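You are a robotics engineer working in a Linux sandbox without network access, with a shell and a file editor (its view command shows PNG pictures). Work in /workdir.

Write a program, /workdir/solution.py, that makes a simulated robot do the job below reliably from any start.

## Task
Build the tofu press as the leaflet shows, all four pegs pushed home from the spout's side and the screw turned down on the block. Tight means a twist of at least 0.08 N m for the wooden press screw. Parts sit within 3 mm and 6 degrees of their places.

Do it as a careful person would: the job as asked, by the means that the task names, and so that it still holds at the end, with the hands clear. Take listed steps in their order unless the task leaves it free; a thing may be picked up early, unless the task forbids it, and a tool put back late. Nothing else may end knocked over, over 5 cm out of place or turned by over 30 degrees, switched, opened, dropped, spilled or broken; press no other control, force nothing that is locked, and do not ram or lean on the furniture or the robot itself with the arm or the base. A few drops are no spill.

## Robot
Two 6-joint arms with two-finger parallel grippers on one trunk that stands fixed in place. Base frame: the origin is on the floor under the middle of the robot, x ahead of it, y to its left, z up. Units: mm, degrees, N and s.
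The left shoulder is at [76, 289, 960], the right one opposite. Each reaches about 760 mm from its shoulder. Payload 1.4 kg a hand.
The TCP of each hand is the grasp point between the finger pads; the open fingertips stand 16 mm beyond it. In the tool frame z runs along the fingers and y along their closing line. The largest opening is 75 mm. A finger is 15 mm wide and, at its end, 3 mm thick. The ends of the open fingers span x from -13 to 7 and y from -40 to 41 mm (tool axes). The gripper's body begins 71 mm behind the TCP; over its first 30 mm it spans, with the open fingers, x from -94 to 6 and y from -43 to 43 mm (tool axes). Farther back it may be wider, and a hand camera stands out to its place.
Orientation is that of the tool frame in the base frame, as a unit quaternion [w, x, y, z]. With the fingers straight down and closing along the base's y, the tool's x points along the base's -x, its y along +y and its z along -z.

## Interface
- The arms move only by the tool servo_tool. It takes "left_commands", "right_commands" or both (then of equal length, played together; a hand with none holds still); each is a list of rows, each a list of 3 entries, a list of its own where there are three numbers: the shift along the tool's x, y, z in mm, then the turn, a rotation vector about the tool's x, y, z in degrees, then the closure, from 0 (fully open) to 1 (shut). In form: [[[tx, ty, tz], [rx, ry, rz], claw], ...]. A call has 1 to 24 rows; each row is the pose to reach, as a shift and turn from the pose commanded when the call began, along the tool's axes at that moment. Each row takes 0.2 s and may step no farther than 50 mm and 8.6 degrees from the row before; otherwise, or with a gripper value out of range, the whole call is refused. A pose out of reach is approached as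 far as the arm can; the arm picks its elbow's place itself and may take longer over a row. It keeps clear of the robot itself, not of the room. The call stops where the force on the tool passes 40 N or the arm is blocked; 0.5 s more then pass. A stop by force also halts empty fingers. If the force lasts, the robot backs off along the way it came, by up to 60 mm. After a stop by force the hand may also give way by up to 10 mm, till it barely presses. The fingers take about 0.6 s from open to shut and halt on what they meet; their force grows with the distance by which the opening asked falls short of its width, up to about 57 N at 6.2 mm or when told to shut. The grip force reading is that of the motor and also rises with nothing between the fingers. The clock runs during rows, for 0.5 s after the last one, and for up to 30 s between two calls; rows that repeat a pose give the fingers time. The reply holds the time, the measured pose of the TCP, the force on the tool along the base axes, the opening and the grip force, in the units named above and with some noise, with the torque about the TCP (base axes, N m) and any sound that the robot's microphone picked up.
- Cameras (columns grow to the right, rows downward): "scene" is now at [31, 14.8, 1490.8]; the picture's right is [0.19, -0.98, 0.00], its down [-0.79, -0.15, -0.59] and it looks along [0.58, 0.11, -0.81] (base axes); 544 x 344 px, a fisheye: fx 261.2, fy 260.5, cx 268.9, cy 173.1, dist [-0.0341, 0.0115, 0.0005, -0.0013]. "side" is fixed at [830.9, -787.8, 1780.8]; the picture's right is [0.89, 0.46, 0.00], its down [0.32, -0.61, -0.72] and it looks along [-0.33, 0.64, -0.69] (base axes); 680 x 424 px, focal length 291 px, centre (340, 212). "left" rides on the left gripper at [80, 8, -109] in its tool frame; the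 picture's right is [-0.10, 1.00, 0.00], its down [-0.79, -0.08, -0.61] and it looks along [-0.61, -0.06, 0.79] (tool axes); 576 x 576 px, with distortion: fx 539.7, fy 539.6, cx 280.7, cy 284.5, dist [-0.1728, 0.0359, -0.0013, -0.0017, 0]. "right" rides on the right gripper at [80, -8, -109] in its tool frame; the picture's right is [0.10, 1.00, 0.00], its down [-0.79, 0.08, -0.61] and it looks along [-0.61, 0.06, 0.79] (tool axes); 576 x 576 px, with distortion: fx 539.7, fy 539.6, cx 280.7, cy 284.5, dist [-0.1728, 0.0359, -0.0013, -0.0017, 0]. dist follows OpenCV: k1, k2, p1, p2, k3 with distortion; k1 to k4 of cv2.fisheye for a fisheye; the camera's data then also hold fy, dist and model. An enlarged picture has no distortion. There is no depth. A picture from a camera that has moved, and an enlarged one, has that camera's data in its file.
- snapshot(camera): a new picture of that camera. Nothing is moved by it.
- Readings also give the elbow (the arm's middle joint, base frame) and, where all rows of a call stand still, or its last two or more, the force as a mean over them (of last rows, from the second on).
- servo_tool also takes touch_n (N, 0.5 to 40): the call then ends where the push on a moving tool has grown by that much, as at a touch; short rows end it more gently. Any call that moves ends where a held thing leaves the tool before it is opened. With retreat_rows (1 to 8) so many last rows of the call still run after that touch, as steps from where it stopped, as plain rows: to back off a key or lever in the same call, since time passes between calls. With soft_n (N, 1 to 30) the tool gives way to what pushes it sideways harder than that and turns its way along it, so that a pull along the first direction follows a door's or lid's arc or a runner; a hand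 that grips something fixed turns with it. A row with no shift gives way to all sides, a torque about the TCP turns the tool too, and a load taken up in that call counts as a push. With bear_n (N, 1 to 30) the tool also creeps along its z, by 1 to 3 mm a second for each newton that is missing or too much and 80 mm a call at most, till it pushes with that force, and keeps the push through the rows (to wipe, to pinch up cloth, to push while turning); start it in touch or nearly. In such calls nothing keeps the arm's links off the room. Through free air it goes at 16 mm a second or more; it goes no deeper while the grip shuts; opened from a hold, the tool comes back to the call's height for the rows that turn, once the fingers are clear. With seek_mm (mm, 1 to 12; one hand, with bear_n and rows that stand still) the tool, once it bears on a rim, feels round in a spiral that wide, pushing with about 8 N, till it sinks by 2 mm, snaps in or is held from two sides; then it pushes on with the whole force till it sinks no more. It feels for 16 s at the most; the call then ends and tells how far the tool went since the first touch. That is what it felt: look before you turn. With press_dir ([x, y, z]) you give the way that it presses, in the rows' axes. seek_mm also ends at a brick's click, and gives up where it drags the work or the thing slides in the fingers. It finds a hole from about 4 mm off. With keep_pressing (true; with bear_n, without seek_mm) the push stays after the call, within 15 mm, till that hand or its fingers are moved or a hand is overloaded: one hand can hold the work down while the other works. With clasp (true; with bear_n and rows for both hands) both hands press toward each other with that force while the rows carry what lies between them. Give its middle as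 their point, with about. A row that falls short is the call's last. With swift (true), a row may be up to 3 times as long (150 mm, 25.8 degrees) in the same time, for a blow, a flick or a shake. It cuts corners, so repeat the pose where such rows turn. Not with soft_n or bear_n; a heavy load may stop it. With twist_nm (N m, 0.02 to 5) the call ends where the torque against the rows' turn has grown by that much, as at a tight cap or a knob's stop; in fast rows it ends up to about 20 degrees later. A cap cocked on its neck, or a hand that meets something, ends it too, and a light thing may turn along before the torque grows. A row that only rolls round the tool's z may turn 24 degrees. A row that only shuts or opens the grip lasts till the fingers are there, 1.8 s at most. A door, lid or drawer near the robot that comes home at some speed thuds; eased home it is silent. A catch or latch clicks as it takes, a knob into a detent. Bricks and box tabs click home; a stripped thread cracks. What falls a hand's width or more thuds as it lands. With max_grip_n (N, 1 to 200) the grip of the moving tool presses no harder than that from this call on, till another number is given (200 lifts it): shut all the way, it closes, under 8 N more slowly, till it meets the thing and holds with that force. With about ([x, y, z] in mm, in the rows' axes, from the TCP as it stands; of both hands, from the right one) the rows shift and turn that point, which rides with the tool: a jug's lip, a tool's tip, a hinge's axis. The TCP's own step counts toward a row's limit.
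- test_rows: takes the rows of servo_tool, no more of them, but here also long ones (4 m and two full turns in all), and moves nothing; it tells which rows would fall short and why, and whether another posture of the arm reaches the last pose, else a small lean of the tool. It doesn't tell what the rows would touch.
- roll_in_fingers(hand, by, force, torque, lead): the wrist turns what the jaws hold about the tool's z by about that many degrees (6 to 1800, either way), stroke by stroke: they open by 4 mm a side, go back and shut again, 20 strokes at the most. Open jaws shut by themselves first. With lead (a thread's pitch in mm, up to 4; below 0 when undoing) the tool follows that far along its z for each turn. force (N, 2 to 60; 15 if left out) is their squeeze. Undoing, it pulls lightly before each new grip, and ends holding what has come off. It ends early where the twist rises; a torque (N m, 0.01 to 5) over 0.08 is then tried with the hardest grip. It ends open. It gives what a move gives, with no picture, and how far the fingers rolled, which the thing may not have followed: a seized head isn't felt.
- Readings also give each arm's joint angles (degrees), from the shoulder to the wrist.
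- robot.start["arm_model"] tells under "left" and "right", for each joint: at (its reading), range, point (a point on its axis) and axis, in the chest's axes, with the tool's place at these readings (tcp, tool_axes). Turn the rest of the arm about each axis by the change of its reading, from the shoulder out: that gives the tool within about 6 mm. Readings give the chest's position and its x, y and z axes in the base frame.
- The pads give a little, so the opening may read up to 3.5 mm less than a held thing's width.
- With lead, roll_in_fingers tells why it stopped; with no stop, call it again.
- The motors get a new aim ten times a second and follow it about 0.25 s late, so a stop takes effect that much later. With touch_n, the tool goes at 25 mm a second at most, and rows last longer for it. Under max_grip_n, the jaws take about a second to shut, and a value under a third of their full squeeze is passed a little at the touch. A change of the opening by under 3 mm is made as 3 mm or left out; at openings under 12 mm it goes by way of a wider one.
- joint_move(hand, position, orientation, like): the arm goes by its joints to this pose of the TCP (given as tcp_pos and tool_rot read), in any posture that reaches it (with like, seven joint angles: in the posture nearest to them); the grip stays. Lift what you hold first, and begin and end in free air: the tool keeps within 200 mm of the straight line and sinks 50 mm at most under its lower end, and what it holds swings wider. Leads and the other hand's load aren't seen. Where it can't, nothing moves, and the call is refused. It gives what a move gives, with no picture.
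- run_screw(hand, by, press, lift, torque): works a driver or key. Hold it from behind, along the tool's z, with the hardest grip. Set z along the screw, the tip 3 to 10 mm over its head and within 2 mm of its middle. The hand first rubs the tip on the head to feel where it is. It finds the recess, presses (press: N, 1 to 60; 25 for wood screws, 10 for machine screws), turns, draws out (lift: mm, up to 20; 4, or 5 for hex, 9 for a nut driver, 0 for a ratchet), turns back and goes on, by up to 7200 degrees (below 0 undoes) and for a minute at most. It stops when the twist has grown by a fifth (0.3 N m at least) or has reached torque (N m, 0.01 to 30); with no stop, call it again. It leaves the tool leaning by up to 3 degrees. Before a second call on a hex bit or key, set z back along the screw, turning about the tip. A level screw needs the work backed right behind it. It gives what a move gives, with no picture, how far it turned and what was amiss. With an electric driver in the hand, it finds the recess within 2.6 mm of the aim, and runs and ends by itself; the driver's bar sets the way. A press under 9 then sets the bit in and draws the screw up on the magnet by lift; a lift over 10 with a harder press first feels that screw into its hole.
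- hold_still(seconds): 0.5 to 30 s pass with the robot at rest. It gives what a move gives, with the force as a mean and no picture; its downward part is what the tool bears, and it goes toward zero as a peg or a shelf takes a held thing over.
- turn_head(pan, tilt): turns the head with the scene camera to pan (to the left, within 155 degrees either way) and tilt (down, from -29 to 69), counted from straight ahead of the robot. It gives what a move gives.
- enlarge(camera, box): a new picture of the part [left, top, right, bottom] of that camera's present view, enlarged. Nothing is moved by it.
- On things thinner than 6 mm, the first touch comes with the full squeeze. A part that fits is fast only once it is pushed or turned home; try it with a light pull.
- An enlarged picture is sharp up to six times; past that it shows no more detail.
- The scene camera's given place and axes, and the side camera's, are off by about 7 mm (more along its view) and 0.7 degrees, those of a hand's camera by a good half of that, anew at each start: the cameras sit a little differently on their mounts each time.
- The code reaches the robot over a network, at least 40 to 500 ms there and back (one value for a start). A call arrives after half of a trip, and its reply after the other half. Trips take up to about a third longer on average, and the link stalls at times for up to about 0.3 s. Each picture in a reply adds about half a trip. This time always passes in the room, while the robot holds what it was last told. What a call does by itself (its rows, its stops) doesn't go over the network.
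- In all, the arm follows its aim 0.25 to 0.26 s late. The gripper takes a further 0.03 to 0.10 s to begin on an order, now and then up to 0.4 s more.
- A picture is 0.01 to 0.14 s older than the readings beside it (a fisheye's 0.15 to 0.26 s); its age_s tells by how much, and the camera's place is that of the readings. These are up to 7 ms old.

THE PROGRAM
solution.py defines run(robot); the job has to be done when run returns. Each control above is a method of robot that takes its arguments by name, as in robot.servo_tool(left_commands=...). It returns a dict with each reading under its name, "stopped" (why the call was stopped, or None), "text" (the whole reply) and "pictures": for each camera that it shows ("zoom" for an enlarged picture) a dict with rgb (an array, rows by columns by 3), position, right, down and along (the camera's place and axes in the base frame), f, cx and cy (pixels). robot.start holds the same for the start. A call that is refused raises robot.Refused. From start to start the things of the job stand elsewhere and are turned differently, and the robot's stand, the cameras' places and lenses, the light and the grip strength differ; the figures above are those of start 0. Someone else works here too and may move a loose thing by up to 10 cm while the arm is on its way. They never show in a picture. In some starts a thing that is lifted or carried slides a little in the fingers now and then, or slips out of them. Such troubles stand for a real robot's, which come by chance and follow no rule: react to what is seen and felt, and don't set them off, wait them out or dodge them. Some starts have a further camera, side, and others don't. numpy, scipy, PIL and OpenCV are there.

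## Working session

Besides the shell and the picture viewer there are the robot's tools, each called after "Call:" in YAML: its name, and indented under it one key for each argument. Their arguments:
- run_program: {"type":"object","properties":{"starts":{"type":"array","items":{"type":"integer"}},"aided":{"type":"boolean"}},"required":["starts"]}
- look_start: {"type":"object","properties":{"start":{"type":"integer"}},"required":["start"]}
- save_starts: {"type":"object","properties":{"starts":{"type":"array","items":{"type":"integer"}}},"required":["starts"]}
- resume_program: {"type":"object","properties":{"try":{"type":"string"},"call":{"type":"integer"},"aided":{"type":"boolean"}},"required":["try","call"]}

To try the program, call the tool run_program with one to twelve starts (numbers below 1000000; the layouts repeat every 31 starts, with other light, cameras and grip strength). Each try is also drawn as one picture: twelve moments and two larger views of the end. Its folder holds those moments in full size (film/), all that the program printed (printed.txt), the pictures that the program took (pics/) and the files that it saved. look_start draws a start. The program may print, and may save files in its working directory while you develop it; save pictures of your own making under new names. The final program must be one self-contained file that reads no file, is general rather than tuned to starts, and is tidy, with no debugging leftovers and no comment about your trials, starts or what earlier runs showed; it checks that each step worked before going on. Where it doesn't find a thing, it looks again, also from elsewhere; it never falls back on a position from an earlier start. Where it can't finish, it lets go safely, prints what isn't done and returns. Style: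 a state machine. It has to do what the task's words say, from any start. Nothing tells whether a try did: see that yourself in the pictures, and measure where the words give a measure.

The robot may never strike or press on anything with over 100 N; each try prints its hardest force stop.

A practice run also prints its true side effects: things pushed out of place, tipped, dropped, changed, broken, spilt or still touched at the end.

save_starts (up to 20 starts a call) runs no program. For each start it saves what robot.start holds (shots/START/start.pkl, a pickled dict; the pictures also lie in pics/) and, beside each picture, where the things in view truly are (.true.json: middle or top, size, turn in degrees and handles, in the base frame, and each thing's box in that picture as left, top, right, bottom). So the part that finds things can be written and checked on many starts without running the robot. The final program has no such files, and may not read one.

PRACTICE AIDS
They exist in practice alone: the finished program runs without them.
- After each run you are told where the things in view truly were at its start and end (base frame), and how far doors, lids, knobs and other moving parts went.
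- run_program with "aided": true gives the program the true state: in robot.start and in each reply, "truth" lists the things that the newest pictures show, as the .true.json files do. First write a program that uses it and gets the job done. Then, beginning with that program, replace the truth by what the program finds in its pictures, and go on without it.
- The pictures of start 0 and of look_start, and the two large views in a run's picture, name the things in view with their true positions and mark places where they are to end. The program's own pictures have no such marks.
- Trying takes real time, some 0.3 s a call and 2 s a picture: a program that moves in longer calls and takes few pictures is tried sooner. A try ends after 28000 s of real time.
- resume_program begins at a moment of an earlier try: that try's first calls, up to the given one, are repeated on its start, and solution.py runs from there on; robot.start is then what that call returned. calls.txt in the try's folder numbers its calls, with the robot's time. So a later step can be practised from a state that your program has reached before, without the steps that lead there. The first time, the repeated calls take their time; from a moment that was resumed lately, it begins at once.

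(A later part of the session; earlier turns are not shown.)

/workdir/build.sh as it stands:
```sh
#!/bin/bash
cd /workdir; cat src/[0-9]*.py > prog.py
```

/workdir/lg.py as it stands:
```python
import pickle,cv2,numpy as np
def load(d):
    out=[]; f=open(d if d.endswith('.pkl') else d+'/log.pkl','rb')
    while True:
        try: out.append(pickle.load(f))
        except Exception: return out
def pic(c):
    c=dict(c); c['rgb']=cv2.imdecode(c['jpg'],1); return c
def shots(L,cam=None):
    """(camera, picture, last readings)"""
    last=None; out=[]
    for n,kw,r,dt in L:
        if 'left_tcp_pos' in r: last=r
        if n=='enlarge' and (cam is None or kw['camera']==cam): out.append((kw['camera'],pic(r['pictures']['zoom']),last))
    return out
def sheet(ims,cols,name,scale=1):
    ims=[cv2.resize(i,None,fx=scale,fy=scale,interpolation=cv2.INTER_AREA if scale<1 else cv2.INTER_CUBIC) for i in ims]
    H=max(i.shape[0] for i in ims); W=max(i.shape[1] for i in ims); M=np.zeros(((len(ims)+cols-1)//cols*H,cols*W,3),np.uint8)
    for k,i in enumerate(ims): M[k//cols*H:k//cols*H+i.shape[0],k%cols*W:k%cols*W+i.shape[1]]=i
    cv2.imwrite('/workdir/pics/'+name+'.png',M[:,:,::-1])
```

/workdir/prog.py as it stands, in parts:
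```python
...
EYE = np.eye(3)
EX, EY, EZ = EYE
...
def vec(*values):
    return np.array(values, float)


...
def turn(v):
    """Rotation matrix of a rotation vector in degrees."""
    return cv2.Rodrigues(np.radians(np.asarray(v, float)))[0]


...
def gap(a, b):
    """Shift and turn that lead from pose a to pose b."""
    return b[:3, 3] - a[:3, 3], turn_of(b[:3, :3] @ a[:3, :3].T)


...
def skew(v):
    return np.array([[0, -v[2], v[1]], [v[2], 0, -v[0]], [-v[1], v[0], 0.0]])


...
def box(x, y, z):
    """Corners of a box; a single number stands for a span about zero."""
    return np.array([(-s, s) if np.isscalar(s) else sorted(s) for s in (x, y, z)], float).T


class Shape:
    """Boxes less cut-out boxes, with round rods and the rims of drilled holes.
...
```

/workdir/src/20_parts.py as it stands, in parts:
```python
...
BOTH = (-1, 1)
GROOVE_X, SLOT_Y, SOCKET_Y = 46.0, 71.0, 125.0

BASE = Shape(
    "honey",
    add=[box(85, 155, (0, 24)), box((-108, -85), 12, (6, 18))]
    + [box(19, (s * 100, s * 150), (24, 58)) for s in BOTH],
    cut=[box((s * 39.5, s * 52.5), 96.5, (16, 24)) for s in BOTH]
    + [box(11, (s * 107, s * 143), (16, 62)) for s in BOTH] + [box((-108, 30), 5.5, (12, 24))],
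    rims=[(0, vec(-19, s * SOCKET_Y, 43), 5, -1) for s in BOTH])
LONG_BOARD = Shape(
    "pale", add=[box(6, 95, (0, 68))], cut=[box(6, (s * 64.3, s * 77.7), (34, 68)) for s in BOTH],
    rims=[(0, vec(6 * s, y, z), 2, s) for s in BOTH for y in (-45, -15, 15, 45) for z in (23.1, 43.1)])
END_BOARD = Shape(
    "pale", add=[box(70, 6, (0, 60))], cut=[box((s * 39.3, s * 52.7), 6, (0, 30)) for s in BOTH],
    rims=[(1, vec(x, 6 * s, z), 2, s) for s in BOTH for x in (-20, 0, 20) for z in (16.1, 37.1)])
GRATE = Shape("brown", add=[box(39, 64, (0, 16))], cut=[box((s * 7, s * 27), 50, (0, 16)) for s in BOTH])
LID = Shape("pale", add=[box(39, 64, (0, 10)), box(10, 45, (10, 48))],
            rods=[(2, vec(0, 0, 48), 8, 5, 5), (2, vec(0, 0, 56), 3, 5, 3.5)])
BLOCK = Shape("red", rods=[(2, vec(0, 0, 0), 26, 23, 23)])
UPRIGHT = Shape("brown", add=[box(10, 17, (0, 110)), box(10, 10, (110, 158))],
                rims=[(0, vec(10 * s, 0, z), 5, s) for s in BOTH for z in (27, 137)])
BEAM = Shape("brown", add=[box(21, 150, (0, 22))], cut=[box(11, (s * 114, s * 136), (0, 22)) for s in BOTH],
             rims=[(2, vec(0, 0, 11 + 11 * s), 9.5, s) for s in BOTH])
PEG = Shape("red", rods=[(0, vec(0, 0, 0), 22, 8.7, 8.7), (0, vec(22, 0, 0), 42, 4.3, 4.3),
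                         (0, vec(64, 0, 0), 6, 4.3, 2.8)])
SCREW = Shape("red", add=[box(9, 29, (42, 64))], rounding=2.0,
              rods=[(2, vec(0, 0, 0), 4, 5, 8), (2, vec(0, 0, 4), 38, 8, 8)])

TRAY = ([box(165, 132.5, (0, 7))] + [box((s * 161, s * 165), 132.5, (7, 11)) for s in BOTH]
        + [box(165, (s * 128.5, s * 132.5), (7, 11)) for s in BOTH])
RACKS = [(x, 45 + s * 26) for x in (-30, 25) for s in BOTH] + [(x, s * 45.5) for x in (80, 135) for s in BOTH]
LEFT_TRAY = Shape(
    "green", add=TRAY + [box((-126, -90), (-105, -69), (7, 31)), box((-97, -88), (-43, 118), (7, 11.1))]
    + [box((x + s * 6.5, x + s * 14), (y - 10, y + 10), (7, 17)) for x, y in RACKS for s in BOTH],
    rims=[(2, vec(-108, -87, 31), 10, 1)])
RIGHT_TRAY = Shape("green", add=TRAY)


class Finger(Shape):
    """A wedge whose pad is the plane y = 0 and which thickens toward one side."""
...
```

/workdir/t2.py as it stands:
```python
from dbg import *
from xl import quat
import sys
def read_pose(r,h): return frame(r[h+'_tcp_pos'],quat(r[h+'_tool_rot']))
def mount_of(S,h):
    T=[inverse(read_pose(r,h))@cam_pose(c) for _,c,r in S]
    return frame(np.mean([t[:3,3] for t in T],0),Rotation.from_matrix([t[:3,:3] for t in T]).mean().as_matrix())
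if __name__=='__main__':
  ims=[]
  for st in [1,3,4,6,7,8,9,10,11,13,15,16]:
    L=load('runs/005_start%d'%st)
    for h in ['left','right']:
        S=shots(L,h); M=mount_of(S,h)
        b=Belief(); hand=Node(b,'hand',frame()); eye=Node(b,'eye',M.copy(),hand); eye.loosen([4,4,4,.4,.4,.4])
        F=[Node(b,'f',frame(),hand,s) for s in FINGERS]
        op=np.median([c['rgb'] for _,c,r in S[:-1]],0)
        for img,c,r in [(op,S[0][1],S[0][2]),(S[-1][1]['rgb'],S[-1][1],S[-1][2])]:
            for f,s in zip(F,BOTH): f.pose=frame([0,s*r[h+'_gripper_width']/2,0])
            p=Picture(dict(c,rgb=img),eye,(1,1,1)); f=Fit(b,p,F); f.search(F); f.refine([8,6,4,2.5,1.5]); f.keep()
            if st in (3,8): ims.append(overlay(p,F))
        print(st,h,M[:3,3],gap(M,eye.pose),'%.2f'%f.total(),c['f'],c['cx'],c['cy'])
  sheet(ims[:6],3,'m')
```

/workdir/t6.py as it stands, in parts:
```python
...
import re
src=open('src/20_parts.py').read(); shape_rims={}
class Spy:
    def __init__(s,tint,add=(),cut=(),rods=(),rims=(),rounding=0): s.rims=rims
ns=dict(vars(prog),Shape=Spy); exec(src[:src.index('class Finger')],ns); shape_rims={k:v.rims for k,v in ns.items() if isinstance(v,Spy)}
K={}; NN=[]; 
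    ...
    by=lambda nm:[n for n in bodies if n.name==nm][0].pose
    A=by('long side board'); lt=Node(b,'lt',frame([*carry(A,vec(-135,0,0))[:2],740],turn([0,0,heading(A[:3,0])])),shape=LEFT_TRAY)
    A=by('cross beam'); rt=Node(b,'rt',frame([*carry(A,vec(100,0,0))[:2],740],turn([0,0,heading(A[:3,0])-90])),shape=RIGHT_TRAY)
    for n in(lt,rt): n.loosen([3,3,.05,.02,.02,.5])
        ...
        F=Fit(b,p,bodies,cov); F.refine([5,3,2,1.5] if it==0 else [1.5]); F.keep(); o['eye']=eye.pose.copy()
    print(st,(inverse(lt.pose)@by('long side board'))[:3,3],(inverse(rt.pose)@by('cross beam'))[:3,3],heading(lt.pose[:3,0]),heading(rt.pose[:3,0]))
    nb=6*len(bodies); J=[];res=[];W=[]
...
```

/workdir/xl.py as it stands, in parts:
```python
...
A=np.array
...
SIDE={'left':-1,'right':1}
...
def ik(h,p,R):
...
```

```bash
cd /workdir; export OMP_NUM_THREADS=1 OPENBLAS_NUM_THREADS=1; python - <<'E'
s=open('src/20_parts.py').read()
b=s.index('class Finger'); a=s.index('BASE = Shape')
s=s[:a]+'''BASE = Shape(
    "honey",
    add=[box(85, 155, (0, 26)), box((-108, -85), 13, (6, 19))]
    + [box(20.7, (s * 100.3, s * 149.7), (26, 59)) for s in BOTH],
    cut=[box((s * 39.3, s * 52.7), 95.7, (18, 26)) for s in BOTH]
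    + [box(10.7, (s * 107.3, s * 142.7), (18, 59)) for s in BOTH] + [box((-108, 30), 6, (12, 26))],
    rims=[(0, vec(-20.7, s * SOCKET_Y, 43), 4.6, -1) for s in BOTH])
LONG_BOARD = Shape(
    "pale", add=[box(6, 95, (0, 68))], cut=[box(6, (s * 64.3, s * 77.7), (37, 68)) for s in BOTH],
    rims=[(0, vec(6 * s, y, z), 1.7, s) for s in BOTH for y in (-45, -15, 15, 45) for z in (26.3, 46.3)])
END_BOARD = Shape(
    "pale", add=[box(70, 6, (0, 60))], cut=[box((s * 39.3, s * 52.7), 6, (0, 30)) for s in BOTH],
    rims=[(1, vec(x, 6 * s, z), 1.7, s) for s in BOTH for x in (-20, 0, 20) for z in (18.2, 38.2)])
GRATE = Shape("brown", add=[box(39, 64, (0, 16))], cut=[box((s * 7, s * 27), 50, (0, 16)) for s in BOTH])
LID = Shape("pale", add=[box(39, 64, (0, 12)), box(10, 45, (12, 50))],
            rods=[(2, vec(0, 0, 50), 6, 5, 5), (2, vec(0, 0, 56), 3, 5, 3.5)])
BLOCK = Shape("red", rods=[(2, vec(0, 0, 0), 26, 22.6, 22.6)])
UPRIGHT = Shape("brown", add=[box(10, 17, (0, 109)), box(10, 11, (109, 158))],
                rims=[(0, vec(10 * s, 0, z), 4.7, s) for s in BOTH for z in (25, 136)])
BEAM = Shape("brown", add=[box(21, 150, (0, 22))], cut=[box(10.7, (s * 113.3, s * 136.7), (0, 22)) for s in BOTH],
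             rims=[(2, vec(0, 0, 11 + 11 * s), 9.4, s) for s in BOTH])
PEG = Shape("red", rods=[(0, vec(0.5, 0, 0), 19.5, 8.6, 8.6), (0, vec(20, 0, 0), 44, 4.1, 4.1),
                         (0, vec(64, 0, 0), 6, 4.1, 2.7)])
SCREW = Shape("red", add=[box(8.5, 28.5, (44, 64))], rounding=2.0,
              rods=[(2, vec(0, 0, 0), 4, 6, 8), (2, vec(0, 0, 4), 40, 8, 8)])

TRAY = ([box(165, 132.5, (0, 7))] + [box((s * 160.5, s * 165), 132.5, (7, 10)) for s in BOTH]
        + [box(165, (s * 128, s * 132.5), (7, 10)) for s in BOTH])
RACKS = [(x, 42 + s * 25) for x in (-30, 25) for s in BOTH] + [(x, s * 47.5 - 3) for x in (80, 135) for s in BOTH]
LEFT_TRAY = Shape(
    "green", add=TRAY + [box((-125, -89), (-105.5, -69.5), (7, 27)), box((-98, -88), (-45, 117), (7, 11.1))]
    + [box((x + s * 7, x + s * 15), (y - 10, y + 10), (7, 21)) for x, y in RACKS for s in BOTH],
    rims=[(2, vec(-107, -87.4, 27), 9.8, 1)])
RIGHT_TRAY = Shape("green", add=TRAY)


'''+s[b:]
open('src/20_parts.py','w').write(s)
s=open('t6.py').read()
s=s.replace("vec(-135,0,0)","vec(-135,3,0)").replace("vec(100,0,0)","vec(90,0,0)").replace("print(st,(inv","0 and print(st,(inv")
open('t6.py','w').write(s)
E
./build.sh;  (python t4.py 1 3 4 6 7 8 > o1.txt &  python t4.py 9 10 11 13 15 16 > o2.txt; wait); cut -c1-100 o1.txt; python t6.py
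```

```text
1 0.83 0.85 0.83 0.90 0.84 0.85 0.86 0.85 0.86 0.87 0.83 0.82 0.83 0.82 0.82 0.83 0.84 0.83 0.82 0.7
3 0.86 0.86 0.84 0.91 0.89 0.83 0.89 0.86 0.85 0.81 0.83 0.84 0.84 0.84 0.83 0.83 0.83 0.83 0.83 0.8
4 0.82 0.85 0.81 0.87 0.82 0.82 0.80 0.81 0.84 0.82 0.85 0.85 0.85 0.85 0.83 0.83 0.83 0.83 0.84 0.7
6 0.83 0.92 0.82 0.90 0.87 0.90 0.89 0.86 0.89 0.88 0.88 0.88 0.88 0.90 0.88 0.87 0.89 0.88 0.89 0.9
7 0.83 0.84 0.80 0.89 0.89 0.86 0.87 0.82 0.72 0.86 0.82 0.83 0.84 0.85 0.84 0.83 0.83 0.83 0.83 0.7
8 0.83 0.83 0.82 0.90 0.88 0.87 0.85 0.90 0.88 0.82 0.88 0.88 0.87 0.87 0.88 0.88 0.88 0.87 0.88 0.8

 BASE rimr: 4.6>4.59(98%) 
 BASE rimy: 125>125.20(98%) 
 BASE rimz: 43>43.55(98%) 
 BASE x: 10.7>10.48(93%) 20.7>20.69(94%) 30>30.21(95%) 39.3>39.31(97%) 52.7>52.66(98%) 85>85.02(95%) 108>107.95(92%) 
 BASE y: 6>6.15(97%) 13>12.81(96%) 95.7>95.95(95%) 100.3>100.35(95%) 107.3>107.67(90%) 142.7>142.83(89%) 149.7>150.06(94%) 155>155.01(92%) 
 BASE z: -0>0.09(83%) 6>6.54(93%) 12>11.76(97%) 18>18.26(95%) 19>18.81(99%) 26>25.80(98%) 59>58.91(96%) 
 BEAM rimr: 9.4>9.42(100%) 
 BEAM x: 10.7>10.93(89%) 21>20.87(98%) 
 BEAM y: 113.3>113.18(91%) 136.7>137.12(88%) 150>150.00(97%) 
 BEAM z: 22>21.00(99%) 
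 BLOCK rodr: 22.6>22.14(82%) 
 BLOCK z: 0>-0.01(56%) 26>24.86(89%) 
 END_BOARD rimr: 1.7>1.66(89%) 
 END_BOARD rimx: 20>19.97(88%) 
 END_BOARD rimz: 18.2>18.36(86%) 38.2>38.13(92%) 
 END_BOARD x: 39.3>39.23(90%) 52.7>52.71(95%) 70>70.01(94%) 
 END_BOARD y: 6>6.11(95%) 
 END_BOARD z: 30>29.98(98%) 60>60.00(97%) 
 GRATE x: 7>6.76(98%) 27>27.26(98%) 39>38.59(99%) 
 GRATE y: 50>50.30(92%) 64>63.63(98%) 
 GRATE z: 0>-0.01(98%) 16>15.15(99%) 
 LEFT_TRAY rimr: 9.8>9.87(100%) 
 LEFT_TRAY rimx: -107>-107.02(100%) 
 LEFT_TRAY rimy: -87.4>-87.56(100%) 
 LEFT_TRAY x: -165>-164.59(96%) -160.5>-160.02(98%) -125>-125.00(90%) -98>-98.20(93%) -89>-89.39(90%) -88>-88.57(94%) -45>-45.40(90%) -37>-37.75(74%) -15>-14.91(75%) 10>9.72(61%) 18>17.31(76%) 40>39.88(47%) 65>64.16(79%) 73>72.14(67%) 87>88.00(22%) 95>97.55(26%) 120>119.78(62%) 128>127.25(55%) 150>150.19(79%) 160.5>160.67(91%) 165>165.15(93%) 
 LEFT_TRAY y: -132.5>-132.49(95%) -128>-128.14(96%) -105.5>-105.48(93%) -69.5>-69.85(77%) -60.5>-61.51(63%) -45>-45.24(83%) -40.5>-43.99(54%) 7>8.45(66%) 27>26.07(71%) 34.5>38.07(33%) 54.5>56.05(70%) 57>58.42(58%) 77>76.11(76%) 117>119.28(76%) 128>128.10(91%) 132.5>131.82(38%) 
 LEFT_TRAY z: 0>-0.00(96%) 7>8.99(90%) 10>9.72(90%) 11.1>11.47(94%) 21>20.78(73%) 27>26.24(98%) 
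 LID rodr: 3.5>3.56(84%) 5>5.00(83%) 
 LID x: 10>9.80(91%) 39>38.77(98%) 
 LID y: 45>44.83(94%) 64>63.75(98%) 
 LID z: 12>11.39(95%) 50>49.48(96%) 59>59.03(85%) 
 LONG_BOARD rimr: 1.7>1.63(91%) 
 LONG_BOARD rimy: 15>15.02(88%) 45>45.01(93%) 
 LONG_BOARD rimz: 26.3>26.25(88%) 46.3>46.26(93%) 
 LONG_BOARD x: 6>6.02(95%) 
 LONG_BOARD y: 64.3>64.39(95%) 77.7>77.64(94%) 95>94.98(91%) 
 LONG_BOARD z: 37>36.81(95%) 68>67.95(98%) 
 PEG rodr: 2.7>2.56(95%) 4.1>4.10(98%) 8.6>8.90(93%) 
 PEG x: 0.5>0.71(87%) 20>19.80(96%) 70>69.68(86%) 
 RIGHT_TRAY x: -165>-165.24(98%) -160.5>-160.72(98%) 160.5>160.33(80%) 165>164.91(74%) 
 RIGHT_TRAY y: -132.5>-128.16(62%) -128>-128.18(94%) 128>127.87(96%) 132.5>132.25(98%) 
 RIGHT_TRAY z: -0>-0.01(99%) 7>9.53(96%) 10>9.65(91%) 
 SCREW rodr: 6>6.09(88%) 8>7.97(90%) 
 SCREW x: 8.5>7.50(86%) 
 SCREW y: 28.5>28.15(89%) 
 SCREW z: -0>0.00(86%) 44>43.20(91%) 64>63.28(84%) 
 UPRIGHT rimr: 4.7>4.83(100%) 
 UPRIGHT rimz: 25>24.82(100%) 136>136.13(100%) 
 UPRIGHT x: 10>8.79(99%) 
 UPRIGHT y: 11>11.09(97%) 17>16.97(96%) 
 UPRIGHT z: 0>0.00(90%) 109>108.72(89%) 158>157.70(96%) 
rms 0.40195640966875834
```

```bash
cd /workdir; export OMP_NUM_THREADS=1 OPENBLAS_NUM_THREADS=1; cat > a2.py <<'E'
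from dbg import *
import xl,sys
np.set_printoptions(formatter={'float':lambda v:'%6.2f'%v})
for st in map(int,sys.argv[1:]):
    R=pickle.load(open('runs/005_start%d/fit.pkl'%st,'rb')); prev=None
    for o in R['views'][4:]:
        h=o['cam']
        if o['score']<.5: continue
        q=xl.ik(h,o['read'][:3,3],o['read'][:3,:3])[0]; qt=xl.ik(h,o['hand'][:3,3],o['hand'][:3,:3])[0]
        qr=np.delete(o['r'][h+'_joint angles'],2)
        print(h[0],'q',qr,'read-q',q-qr,'true-read',qt-q,'F',np.array(o['r'][h+'_force']))
E
python a2.py 3 8
```

```text
l q [ 23.30  53.40  48.70  67.70  84.50  20.40] read-q [  0.04   0.12  -0.93   0.23  -0.02  -0.07] true-read [  0.63  -5.88  10.35  -8.78   0.87   3.30] F [ -4.40   1.30  -1.00]
l q [ 22.30  37.20  74.40  61.70  95.20 -16.70] read-q [ -0.10   0.11  -0.16   0.17   0.21  -0.03] true-read [  1.15  -3.89   5.72  -5.89   0.54   3.60] F [  2.70  -1.60   0.00]
l q [ 21.10  49.50  53.80  64.10  80.40  64.40] read-q [ -0.02   0.22  -0.34   0.27  -0.09   0.19] true-read [  0.54  -5.32   9.02  -7.95   1.06   3.25] F [  3.80  -1.00   0.50]
l q [ 10.90  50.10  62.20  60.40  74.30 -40.40] read-q [ -0.05  -0.15   0.17  -0.09  -0.00  -0.11] true-read [  0.55  -4.88   8.32  -7.77   0.73   3.00] F [  4.70  -1.60   0.30]
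l q [ 26.70  41.50  77.60  45.90  99.80  29.70] read-q [  0.11   0.08  -0.67   0.59   0.32   0.35] true-read [  0.79  -3.77   5.93  -6.09   0.73   3.38] F [ -1.30   0.60  -0.20]
l q [  3.50  36.10  84.80  53.90  69.10 -24.30] read-q [ -0.26   0.10  -0.18   0.34  -0.01  -0.27] true-read [  0.22  -4.18   6.17  -6.49   0.63   2.72] F [ -2.60   0.40  -0.30]
l q [ 34.40  50.40  62.00  62.60 118.20  -8.60] read-q [  0.16   0.02  -0.18   0.12  -0.06   0.07] true-read [  1.23  -3.63   6.20  -5.89   0.65   4.04] F [ -3.90   2.30  -0.10]
l q [ 34.60  50.40  60.50  64.70 118.30  -8.20] read-q [ -0.06  -0.02   0.01   0.02   0.01  -0.07] true-read [  1.26  -3.52   6.02  -5.71   0.64   4.16] F [ -2.40   1.00  -1.30]
l q [ 34.50  50.30  61.60  62.90 118.30  -8.20] read-q [ -0.02   0.03  -0.06   0.01   0.01  -0.04] true-read [  1.31  -3.50   5.93  -5.67   0.64   4.17] F [  1.00  -0.50   1.20]
l q [ 34.40  52.30  58.60  63.90 118.30  -8.20] read-q [ -0.07   0.03  -0.15   0.07   0.04  -0.07] true-read [  1.45  -3.75   6.53  -6.05   0.62   4.15] F [ -4.10   2.60  -0.40]
l q [ 34.60  51.90  61.20  63.00 118.30  -8.20] read-q [ -0.09  -0.11   0.26   0.02   0.03  -0.02] true-read [  1.26  -3.50   6.15  -5.89   0.63   4.11] F [  3.80  -2.20  -0.50]
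l q [ 34.20  50.70  63.40  61.80 118.30  -8.40] read-q [ -0.00  -0.04   0.06   0.05   0.03   0.00] true-read [  1.46  -3.40   5.86  -5.73   0.65   4.12] F [  1.10  -1.90  -0.10]
l q [ 34.50  50.80  62.30  62.70 118.30  -8.10] read-q [ -0.01   0.06  -0.09   0.04   0.02  -0.02] true-read [  1.15  -3.60   6.19  -5.89   0.63   4.07] F [ -1.30   1.30  -0.50]
l q [ 34.70  50.90  61.70  62.90 118.40  -7.90] read-q [ -0.08  -0.07  -0.01  -0.02  -0.05  -0.07] true-read [  1.28  -3.52   6.02  -5.79   0.61   4.09] F [  0.20   1.10   0.00]
l q [ 34.70  50.90  61.50  63.00 118.40  -7.80] read-q [ -0.01  -0.05   0.00   0.06  -0.03  -0.01] true-read [  1.24  -3.56   6.12  -5.89   0.58   4.05] F [ -2.10   0.30  -0.50]
l q [-17.30  50.50  63.60  73.20  61.40  15.60] read-q [ -0.20   0.20  -0.36   0.21   0.03  -0.10] true-read [ -0.58  -5.36   8.92  -8.34   0.78   1.94] F [ -2.20  -1.10   0.10]
l q [-14.70  43.70  65.40  72.00  70.20   7.00] read-q [  0.03   0.10  -0.25   0.26   0.01   0.04] true-read [ -0.68  -5.16   8.09  -7.48   0.66   2.18] F [  2.90   1.40  -0.10]
l q [  3.70  28.20  90.30  54.70  95.20 -18.20] read-q [  0.05   0.06  -0.09   0.08  -0.04   0.06] true-read [  0.17  -4.08   5.45  -5.79   0.45   2.97] F [  3.20   0.20  -0.20]
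l q [  3.70  28.30  90.30  54.70  95.20 -18.20] read-q [  0.04  -0.04  -0.08   0.09   0.04  -0.02] true-read [  0.20  -4.11   5.49  -5.84   0.48   2.96] F [  1.10   0.30  -0.60]
r q [ 28.80  48.60  57.50  70.80 103.40 -26.70] read-q [  0.23   0.14  -0.44   0.14   0.10   0.09] true-read [ -0.81   0.78  -1.30   1.21  -1.56   0.49] F [ -4.10  -2.30  -0.20]
r q [ 34.30  46.20  62.80  64.40 111.60 -60.80] read-q [  0.08   0.16  -0.18   0.09   0.05   0.11] true-read [ -0.77   0.59  -0.53   0.75  -1.39   0.65] F [  3.20   1.70   0.30]
r q [ 30.40  63.00  26.70  87.80 103.20 -23.80] read-q [  0.01   0.53  -0.94   0.39   0.11   0.16] true-read [ -0.57   2.32  -4.21   2.54  -1.49   0.45] F [  2.40   1.80   0.50]
r q [ 25.00  38.10  80.60  59.10  88.10 -83.30] read-q [  0.11   0.15  -0.23   0.11   0.06   0.17] true-read [ -0.68   0.48  -0.79   1.19  -1.36   0.35] F [  1.70   0.30   0.20]
r q [ 16.10  34.90  85.50  49.80  77.20 -35.80] read-q [  0.05   0.07  -0.19   0.01   0.14   0.20] true-read [ -0.67   0.44  -0.83   1.29  -1.29   0.28] F [  2.70   0.90  -0.80]
r q [ 25.90  30.00  96.00  36.20  90.30 -117.50] read-q [  0.07   0.14  -0.20   0.18   0.05   0.09] true-read [ -0.80   0.11  -0.15   0.85  -1.23   0.52] F [  2.10   1.00   0.30]
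r q [ 29.90  32.60  82.40  42.80 107.30 -110.50] read-q [  0.14   0.13  -0.17   0.20  -0.02   0.07] true-read [ -0.72   0.19  -0.22   0.76  -1.32   0.49] F [ -2.50  -2.10  -0.60]
r q [ 30.40  32.60  80.20  45.30 107.40 -110.00] read-q [  0.04   0.19  -0.25   0.16  -0.02   0.04] true-read [ -0.72   0.19  -0.21   0.78  -1.32   0.50] F [ -0.90  -1.20   0.30]
r q [ 30.30  32.70  81.30  43.70 107.40 -110.10] read-q [  0.04   0.16  -0.29   0.17  -0.01   0.11] true-read [ -0.60   0.15  -0.19   0.79  -1.30   0.54] F [ -1.70  -0.30   0.60]
r q [ 30.40  34.40  80.10  43.80 107.40 -110.00] read-q [  0.04   0.15  -0.36   0.16  -0.03   0.03] true-read [ -0.66   0.15  -0.06   0.66  -1.23   0.56] F [ -1.60  -1.90   0.00]
r q [ 30.20  34.30  80.90  43.60 107.30 -110.10] read-q [  0.09   0.15  -0.22   0.14   0.07   0.12] true-read [ -0.50   0.25  -0.16   0.72  -1.25   0.57] F [  1.40   1.40   0.90]
r q [ 30.90  33.60  82.60  43.40 107.40 -109.50] read-q [  0.05   0.10  -0.17   0.02  -0.00  -0.02] true-read [ -0.66   0.28  -0.28   0.87  -1.26   0.55] F [  1.60   0.70   0.20]
r q [ 30.60  33.60  82.60  43.40 107.30 -109.90] read-q [  0.01   0.14  -0.31   0.12   0.07   0.12] true-read [ -0.35   0.26  -0.19   0.79  -1.24   0.60] F [ -2.20  -1.20  -1.80]
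r q [ 30.30  33.60  82.30  43.10 107.40 -110.20] read-q [ -0.01   0.10  -0.26   0.10  -0.05   0.06] true-read [ -0.57   0.23  -0.17   0.74  -1.21   0.59] F [  0.20   0.70  -0.90]
r q [ 30.30  33.60  82.00  43.10 107.40 -110.10] read-q [  0.05   0.08  -0.21   0.15  -0.00   0.05] true-read [ -0.53   0.24  -0.14   0.72  -1.23   0.57] F [  0.50   0.70  -0.30]
r q [ 27.40  66.40  16.80  82.00 107.50 -67.40] read-q [  0.08   1.47  -3.04   1.52   0.07   0.06] true-read [ -0.45   0.17   0.00   0.45  -1.48   0.55] F [ -1.30  -0.60   0.50]
r q [ 27.50  66.60  16.20  83.50 108.80 -73.10] read-q [  0.17   1.23  -2.44   1.23   0.03   0.08] true-read [ -0.66   0.22   0.00   0.47  -1.48   0.65] F [  1.40  -0.10  -0.50]
r q [ 27.90  46.90  60.20  50.10 113.60 -117.40] read-q [  0.04   0.15  -0.30   0.17   0.02   0.09] true-read [ -0.52   0.30  -0.13   0.64  -1.43   0.53] F [  3.10   1.90   0.10]
r q [ 27.90  46.70  60.50  49.90 113.60 -117.40] read-q [  0.04   0.16  -0.28   0.17   0.02   0.02] true-read [ -0.58   0.40  -0.32   0.79  -1.53   0.49] F [  2.20   1.20  -0.60]
l q [ 27.50  19.40 112.80  18.30  98.50  82.30] read-q [  0.22  -0.03  -0.16  -0.12   0.11   0.21] true-read [  0.85  -0.80   1.00  -0.88   1.98  -1.60] F [ -0.50   0.90   0.20]
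l q [ 23.70  53.30  49.20  74.10 111.70 -12.10] read-q [ -0.01   0.01  -0.11   0.06  -0.06   0.01] true-read [  0.79  -0.54   0.84  -1.06   1.70  -1.17] F [ -3.50   2.10  -0.80]
l q [ 25.90  49.80  59.40  59.90  92.00  48.80] read-q [  0.06   0.15  -0.08   0.08  -0.04   0.07] true-read [  0.70  -0.47   0.80  -1.03   2.08  -1.42] F [  4.60  -2.40  -0.60]
l q [ 19.40  53.40  48.20  67.10  83.80  42.20] read-q [ -0.14  -0.00  -0.20   0.12   0.02   0.04] true-read [  0.85  -0.80   1.35  -1.46   2.10  -1.32] F [ -4.90   2.10  -1.00]
l q [  6.90  43.40  65.30  69.20  74.80 -19.40] read-q [ -0.03   0.06  -0.09   0.06  -0.01  -0.03] true-read [  0.91  -0.82   1.45  -1.76   1.73  -1.39] F [  3.20  -1.30  -0.50]
l q [ 15.40  29.40  98.00  33.30  90.60  -7.90] read-q [  0.03  -0.01  -0.06   0.01  -0.04   0.04] true-read [  0.85  -0.67   0.86  -1.02   1.87  -1.40] F [  3.40  -1.00  -0.50]
l q [ 21.60  37.50  75.70  53.30 100.70 -70.80] read-q [  0.08  -0.02   0.03   0.07  -0.01   0.05] true-read [  0.92  -0.75   1.15  -1.30   1.91  -1.13] F [ -2.60   1.80  -1.20]
l q [ 21.70  37.50  73.00  56.00 100.70 -70.90] read-q [ -0.00  -0.02   0.07   0.03  -0.02   0.02] true-read [  0.94  -0.70   1.02  -1.18   1.87  -1.15] F [ -1.80   0.90  -1.30]
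l q [ 21.70  37.50  74.20  54.60 100.70 -70.90] read-q [ -0.01   0.07  -0.08   0.06  -0.02  -0.00] true-read [  0.97  -0.73   1.10  -1.21   1.90  -1.10] F [  1.40  -0.10   1.40]
l q [ 21.50  39.40  72.30  54.80 100.70 -71.20] read-q [  0.03   0.07  -0.21   0.11  -0.02   0.01] true-read [  1.15  -0.81   1.28  -1.35   1.95  -1.13] F [ -2.40   1.90  -0.40]
l q [ 21.60  39.30  74.50  54.10 100.70 -71.20] read-q [  0.12  -0.06  -0.02   0.12   0.01   0.05] true-read [  0.97  -0.51   0.92  -1.13   1.91  -1.18] F [  3.10  -1.20   0.40]
l q [ 21.30  38.80  75.40  53.50 100.70 -71.70] read-q [ -0.02   0.00  -0.03   0.06  -0.01   0.05] true-read [  1.30  -0.56   0.97  -1.14   1.92  -1.09] F [  1.70  -1.50  -0.20]
l q [ 21.70  38.90  75.40  53.50 100.70 -71.20] read-q [ -0.04  -0.10  -0.05   0.12   0.00  -0.07] true-read [  0.97  -0.57   1.00  -1.21   1.95  -1.14] F [ -1.20   0.90  -0.50]
l q [ 21.90  38.80  74.70  53.80 100.80 -71.10] read-q [ -0.01   0.06  -0.08   0.13   0.02   0.05] true-read [  1.07  -0.67   1.13  -1.25   1.89  -1.17] F [  1.80  -0.60  -0.40]
l q [ 21.90  38.80  75.00  53.80 100.80 -71.10] read-q [ -0.01   0.01  -0.05   0.13   0.04   0.02] true-read [  1.10  -0.58   0.99  -1.17   1.92  -1.13] F [  0.30  -0.80  -0.60]
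l q [ -3.80  48.20  57.40  73.70  96.70  -1.20] read-q [ -0.05  -0.03  -0.09   0.07   0.03   0.01] true-read [  0.89  -1.54   2.63  -2.40   1.52  -1.34] F [ -3.80  -0.70  -0.70]
l q [-23.20  45.70  65.60  67.90  68.30   6.50] read-q [ -0.02  -0.04  -0.03   0.05  -0.02   0.06] true-read [  0.65  -1.51   2.78  -2.47   1.49  -1.53] F [  3.30   2.30   0.00]
l q [-12.10  25.90 107.40  16.00  74.90  62.70] read-q [  0.14  -0.00   0.02   0.08  -0.01   0.08] true-read [  0.38  -1.17   1.76  -1.59   1.43  -1.57] F [  2.90   1.10  -0.70]
l q [-12.00  25.90 107.50  15.90  75.00  62.70] read-q [  0.06  -0.06   0.06  -0.01   0.01   0.09] true-read [  0.42  -1.11   1.65  -1.53   1.41  -1.51] F [  0.60   0.40   0.00]
r q [ 20.30  46.70  68.60  49.90  65.00  56.00] read-q [  0.06   0.09  -0.19  -0.08  -0.02  -0.07] true-read [  0.28   0.07   0.09  -0.05   1.45  -0.57] F [ -0.20   0.20  -0.20]
r q [ 36.70  49.00  58.90  64.00 108.50 -11.40] read-q [ -0.08   0.03   0.06  -0.12   0.03  -0.10] true-read [  0.45   0.53  -0.59   0.32   1.24  -0.35] F [  0.50   1.10   0.00]
r q [ 21.70  29.60  95.20  33.90  88.70 -12.80] read-q [ -0.14   0.07  -0.19   0.05   0.07  -0.01] true-read [  0.74   0.05  -0.08   0.16   1.61  -0.33] F [  2.40   1.70   0.40]
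r q [ 33.50  43.50  74.60  43.30 106.00 -75.00] read-q [ -0.13   0.12  -0.00  -0.05   0.00  -0.12] true-read [  0.52   0.14  -0.06   0.03   1.33  -0.26] F [ -2.00  -0.50   0.10]
r q [ 33.50  49.80  53.00  66.10 100.40 -46.60] read-q [ -0.06   0.03  -0.13   0.06  -0.00  -0.10] true-read [  0.70   0.56  -0.78   0.45   1.40  -0.26] F [ -1.90  -1.00  -0.50]
r q [ 32.80  57.90  40.50  74.30  91.10  10.90] read-q [ -0.09   0.26  -0.50   0.29   0.02  -0.05] true-read [  0.64   0.97  -1.43   0.69   1.38  -0.41] F [  2.70   2.00   0.50]
r q [ 28.20  39.20  73.70  50.20  98.40 -67.80] read-q [ -0.11   0.00   0.05   0.04  -0.04  -0.18] true-read [  0.92   0.25  -0.16   0.11   1.50  -0.03] F [  0.90   0.60  -0.80]
r q [ 28.20  38.90  72.90  51.80  98.40 -67.90] read-q [ -0.09  -0.00  -0.00  -0.04  -0.01  -0.08] true-read [  0.88   0.25  -0.13   0.10   1.48  -0.08] F [ -0.40  -1.50  -1.70]
r q [ 28.20  38.90  74.20  50.10  98.40 -67.90] read-q [ -0.09  -0.01  -0.01  -0.11   0.00  -0.07] true-read [  0.87   0.25  -0.17   0.16   1.44  -0.11] F [  2.40   1.00   0.90]
r q [ 27.70  39.00  72.70  50.20  98.40 -68.40] read-q [ -0.12   0.02  -0.08  -0.03  -0.03  -0.05] true-read [  0.92   0.09  -0.02   0.07   1.50  -0.08] F [ -2.30  -1.50  -0.90]
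r q [ 27.80  38.90  74.40  49.80  98.40 -68.30] read-q [ -0.06  -0.01  -0.09   0.03  -0.02  -0.12] true-read [  0.74   0.23  -0.12   0.13   1.47  -0.12] F [  2.00   1.60  -0.60]
r q [ 28.50  39.00  73.50  50.10  98.40 -67.80] read-q [ -0.08  -0.03  -0.00  -0.05  -0.02  -0.06] true-read [  0.60   0.16  -0.09   0.10   1.47  -0.16] F [ -2.40  -1.20  -0.30]
r q [ 28.10  38.90  73.80  50.00  98.40 -68.10] read-q [ -0.10  -0.02   0.03  -0.03  -0.02  -0.07] true-read [  0.93   0.24  -0.14   0.11   1.47  -0.09] F [  3.10   2.60   0.30]
r q [ 27.90  38.60  74.30  49.80  98.40 -68.20] read-q [ -0.12  -0.03   0.05  -0.02  -0.02  -0.16] true-read [  0.83   0.22  -0.19   0.16   1.47  -0.08] F [ -0.30  -0.40  -1.00]
r q [ 27.90  38.70  73.80  50.10  98.40 -68.30] read-q [ -0.16  -0.08   0.06  -0.11  -0.02  -0.11] true-read [  0.86   0.23  -0.21   0.21   1.48  -0.08] F [  0.30  -0.10  -0.70]
r q [  3.50  43.80  62.70  66.30  79.00  50.60] read-q [ -0.04   0.04  -0.08   0.05   0.03  -0.03] true-read [  0.55   0.27  -0.55   0.48   1.18  -0.44] F [  4.90  -0.20   0.80]
r q [ -7.50  43.40  65.20  76.60  69.60  13.70] read-q [ -0.05   0.20  -0.48   0.21   0.03  -0.01] true-read [  0.48  -0.17  -0.07  -0.16   1.10  -0.37] F [ -2.20   0.00   0.10]
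r q [ -7.50  32.30  88.80  48.40  61.90 -19.90] read-q [ -0.00   0.13  -0.19   0.12   0.06   0.03] true-read [  0.45  -0.39   0.21   0.08   1.22  -0.32] F [  1.60  -0.60   0.10]
r q [ -7.50  32.30  88.90  48.30  61.70 -20.10] read-q [ -0.09   0.15  -0.17   0.07   0.04  -0.04] true-read [  0.54  -0.33   0.07   0.21   1.22  -0.34] F [  2.00  -0.20  -0.20]
```

```bash
cd /workdir; export OMP_NUM_THREADS=1 OPENBLAS_NUM_THREADS=1; cat > a3.py <<'E'
from dbg import *
import xl,sys
from scipy.optimize import minimize
np.set_printoptions(formatter={'float':lambda v:'%6.2f'%v})
def axes(h,q):
    s=xl.SIDE[h]; Rz=turn([0,0,s*q[0]]); a=np.radians([q[1],q[1]+q[2]-13.76,q[1]+q[2]+q[3]]); L=[264,252.24,74.]
    P=[vec(60,-300*s,960)]; P.append(P[0]+Rz@[20,0,0])
    for l,t in zip(L,a): P.append(P[-1]+Rz@[l*np.sin(t),0,l*np.cos(t)])
    R4=Rz@turn([0,q[1]+q[2]+q[3],0]); R5=R4@turn([s*(q[4]-90),0,0]); P.append(P[-1])
    return np.array(P),np.array([s*EZ,Rz[:,1],Rz[:,1],Rz[:,1],s*R4[:,0],s*R5[:,2]])
D=[]
for st in [1,3,4,6,7,8,9,10,11,13,15,16]:
    R=pickle.load(open('runs/005_start%d/fit.pkl'%st,'rb')); L=load('runs/005_start%d'%st); cm=[]; cur=None
    for n,kw,r,dt in L:
        if n=='cmd': cur=kw['cmd']
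        if n=='enlarge': cm.append(cur)
    for h in ('left','right'):
        X=[];Y=[];C=[];Js=[];E=[]
        for o,c in zip(R['views'],cm):
            if o['cam']!=h or o['score']<.6: continue
            q=np.delete(o['r'][h+'_joint angles'],2); P,A=axes(h,q); T=o['read']; p=T[:3,3]; k=np.pi/180
            J=np.vstack([np.cross(A,p-P).T*k,A.T]); Rr=T[:3,:3]
            B=np.block([[EYE,-skew(p-P[0])*k],[0*EYE,EYE]]); H=np.block([[Rr,0*EYE],[0*EYE,Rr]])
            cen=[(P[1]+P[2])/2,(P[2]+P[3])/2,P[3],p-100*Rr[:,2]]; ms=[1,.8,.4,.8]
            tau=np.array([sum(m*np.cross(c_-P[j],-EZ)@A[j] for m,c_,i in zip(ms,cen,(1,2,3,5)) if i>=j) for j in range(6)])/100
            lag=xl.ik(h,*c[h])[0]-q; lag=np.clip(lag/[.3,.9,.8,.45,.5,.45],-1,1)
            X.append(np.c_[J,B,H,J*tau,J*lag,J*np.sin(np.radians(2*q)),J*np.cos(np.radians(2*q))]); Y.append(np.r_[gap(T,o['hand'])]); C.append(o['cov']*.1); Js.append(J)
        D.append((st,h,np.array(X),np.array(Y),C,Js))
from scipy.linalg import block_diag
def build(th):
    e=np.exp(th); 
    pri=np.r_[e[0:6],[e[6]]*3,[e[7]]*3,[e[8]]*3,[e[9]]*3,[e[10]]*6,e[11],[e[12]]*5,[e[13]]*12]
    return pri,e[14],e[15],e[16],e[17]
def nll(th,show=False):
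    pri,j1,jn,pn,rn=build(th); t=0; M=[]
    for st,h,X,Y,C,Js in D:
        N=block_diag(*[c+J@np.diag([j1**2]+[jn**2]*5)@J.T+np.diag([pn**2]*3+[rn**2]*3) for c,J in zip(C,Js)]); X2=X.reshape(-1,X.shape[2]); y=Y.ravel()
        S=N+(X2*pri**2)@X2.T; Lc=np.linalg.cholesky(S); z=np.linalg.solve(Lc,y); t+=z@z/2+np.log(np.diag(Lc)).sum()
        if show:
            m=pri**2*(X2.T@np.linalg.solve(S,y)); r=(y-X2@m).reshape(-1,6); M.append(m)
            print(st,h[0],m[:6],m[9:12],m[12:18],'res',r.std(0))
    if show: M=np.array(M); print('mean',M.mean(0).reshape(-1,6),'sd',M.std(0).reshape(-1,6),sep='\n')
    return t
th=np.log([.5]*6+[2,.5,2,1.5,.05,.1,.1,.1,.05,.05,.3,.05])
r=minimize(nll,th,method='L-BFGS-B',options=dict(maxiter=40)); print(np.exp(r.x),r.fun); nll(r.x,True)
E
time python a3.py
```

```text
[  0.03   0.72   0.33   2.33   1.28   2.34   6.27   0.52   1.39   0.15   0.11   0.15   0.06   0.19   0.07   0.05   0.38   0.01] -1436.7701916125804
1 l [ -0.00  -0.49   0.38   0.46  -0.02   1.09] [  0.30  -0.54   0.32] [ -0.31  -0.26  -0.83  -0.15   0.06  -0.00] res [  0.24   0.31   0.28   0.05   0.05   0.06]
1 r [ -0.00   0.28   0.17   0.60  -1.42   4.95] [ -0.33  -0.66  -0.14] [ -1.03  -0.02   0.49  -0.14  -0.03   0.02] res [  0.25   0.70   0.37   0.07   0.06   0.07]
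3 l [ -0.00  -0.28  -0.06  -4.03   0.53   2.26] [  0.32  -0.04   0.26] [ -0.72   0.03  -1.71   0.13  -0.11  -0.01] res [  0.27   0.51   0.26   0.05   0.07   0.07]
3 r [ -0.00  -0.01  -0.14   0.33  -1.40   0.65] [ -0.03  -0.03  -0.45] [ -0.76   0.57  -1.06  -0.14   0.10  -0.00] res [  0.32   0.71   0.34   0.04   0.04   0.09]
4 l [  0.00  -0.07  -0.01   3.56   1.75  -1.34] [  0.25  -0.25  -0.67] [ -0.27   0.35  -1.30   0.03   0.19   0.00] res [  0.36   0.47   0.32   0.06   0.04   0.07]
4 r [  0.00  -0.74  -0.05  -1.94  -1.05  -0.57] [ -0.69  -0.54   0.12] [ -1.17   0.15   2.30  -0.09  -0.11  -0.00] res [  0.89   1.11   0.76   0.07   0.13   0.10]
6 l [  0.00  -0.10   0.06  -0.22   2.13  -2.81] [  0.11  -0.60  -0.72] [ -1.10   1.02  -1.50   0.07   0.03   0.00] res [  0.75   0.90   0.83   0.18   0.15   0.10]
6 r [ -0.00   0.65  -0.02  -1.98   0.08  -0.89] [ -0.18  -1.47  -0.09] [ -1.07  -0.43  -0.61   0.01  -0.03  -0.00] res [  0.18   0.38   0.30   0.06   0.06   0.06]
7 l [ -0.00   0.29   0.11   1.69  -1.60  -5.52] [  0.15  -0.44   0.37] [ -2.36  -0.07  -2.05  -0.10   0.08   0.03] res [  0.46   0.43   0.44   0.09   0.07   0.05]
7 r [  0.00  -0.20   0.04   0.42   1.61   0.37] [ -0.08  -0.61   0.59] [ -0.51  -0.21  -1.42   0.11   0.12   0.00] res [  0.25   0.33   0.35   0.05   0.06   0.06]
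8 l [  0.00  -0.13   0.22  -0.93   1.52  -1.84] [ -0.01  -0.85  -0.37] [ -1.13   0.51  -0.50  -0.07   0.02   0.00] res [  0.23   0.46   0.31   0.05   0.07   0.05]
8 r [  0.00   0.28   0.13  -0.58   0.62  -0.54] [ -0.36  -0.62   0.13] [ -1.33  -0.13  -0.81   0.06   0.04  -0.00] res [  0.30   0.60   0.26   0.04   0.07   0.06]
9 l [ -0.00  -0.47  -0.42  -1.99  -0.94   2.11] [  0.04  -0.97   0.34] [ -0.96   0.67  -1.79   0.07   0.07  -0.02] res [  0.29   0.37   0.38   0.05   0.07   0.07]
9 r [  0.00   0.49  -0.13   1.81   0.74   0.74] [ -0.28  -0.57   0.27] [ -0.61  -0.02  -3.03   0.08  -0.06   0.01] res [  0.31   0.45   0.42   0.04   0.09   0.05]
10 l [  0.00   1.40   0.50  -4.12   0.73  -1.38] [  0.35  -0.78  -0.30] [ -3.71   4.70  -2.94  -0.67  -0.32  -0.04] res [  1.80   1.23   2.01   0.10   0.32   0.15]
10 r [ -0.00   0.15  -0.04  -1.86  -1.60   2.25] [ -0.43  -0.68  -0.08] [ -0.72  -0.32  -0.79   0.01   0.03   0.01] res [  0.31   0.51   0.29   0.06   0.08   0.06]
11 l [ -0.00   0.12   0.24   3.37  -0.58  -0.75] [  0.51  -1.07   0.03] [ -1.48   0.49  -1.00   0.07  -0.07  -0.00] res [  0.31   0.43   0.27   0.04   0.05   0.04]
11 r [  0.00   0.09   0.00   1.70   0.75  -1.57] [ -0.12  -0.58   0.21] [ -0.96  -0.41  -0.89   0.07   0.04  -0.00] res [  0.34   0.41   0.44   0.05   0.06   0.07]
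13 l [ -0.00   1.44  -0.02   2.51   0.61   4.50] [  0.40  -0.69   0.17] [ -0.44   0.47  -1.71   0.08  -0.07  -0.02] res [  0.59   0.76   0.47   0.06   0.14   0.10]
13 r [  0.00  -0.00  -0.11   1.84   0.78   3.13] [ -0.01  -0.63   0.23] [ -1.35  -0.80   0.33   0.22   0.12   0.02] res [  0.35   0.33   0.50   0.03   0.06   0.07]
15 l [  0.00   0.46   0.07   2.16   1.05  -2.61] [  0.12  -1.15  -0.25] [ -1.21   0.12  -1.43  -0.02  -0.09   0.01] res [  0.46   0.51   0.32   0.06   0.09   0.14]
15 r [  0.00   0.37  -0.15   4.38   1.15  -0.29] [ -0.28  -0.45   0.55] [ -0.82  -0.19  -0.19   0.06  -0.01   0.00] res [  0.51   0.42   0.88   0.08   0.12   0.07]
16 l [  0.00  -0.43  -0.08   1.88   2.34  -0.84] [  0.13  -0.13  -0.68] [ -1.09   0.40  -1.10  -0.11   0.04   0.00] res [  0.26   0.45   0.26   0.08   0.08   0.06]
16 r [ -0.00   0.26   0.14   2.53  -1.88   0.48] [ -0.58  -0.73  -0.39] [ -1.61  -0.29  -0.08   0.01   0.03   0.00] res [  0.26   0.39   0.26   0.04   0.03   0.07]
mean
[[  0.00   0.14   0.04   0.48   0.25   0.07]
 [  2.24  -1.63  -1.03  -0.03  -0.63  -0.02]
 [ -1.11   0.26  -0.98  -0.02   0.00   0.00]
 [  0.00   0.04   0.03   0.04   0.00   0.01]
 [ -0.14  -0.04   0.00  -0.01  -0.04  -0.05]
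 [ -0.05   0.03  -0.01   0.13   0.17  -0.00]
 [  0.03  -0.02  -0.03   0.12  -0.02  -0.02]]
sd
[[  0.00   0.51   0.19   2.25   1.24   2.32]
 [  9.61   2.30   2.55   0.31   0.33   0.38]
 [  0.70   1.01   1.08   0.17   0.10   0.01]
 [  0.00   0.04   0.08   0.06   0.05   0.05]
 [  0.06   0.02   0.03   0.03   0.04   0.03]
 [  0.08   0.06   0.17   0.16   0.11   0.06]
 [  0.15   0.07   0.19   0.17   0.14   0.07]]
real	0m16.623s
user	0m16.396s
sys	0m0.144s
```

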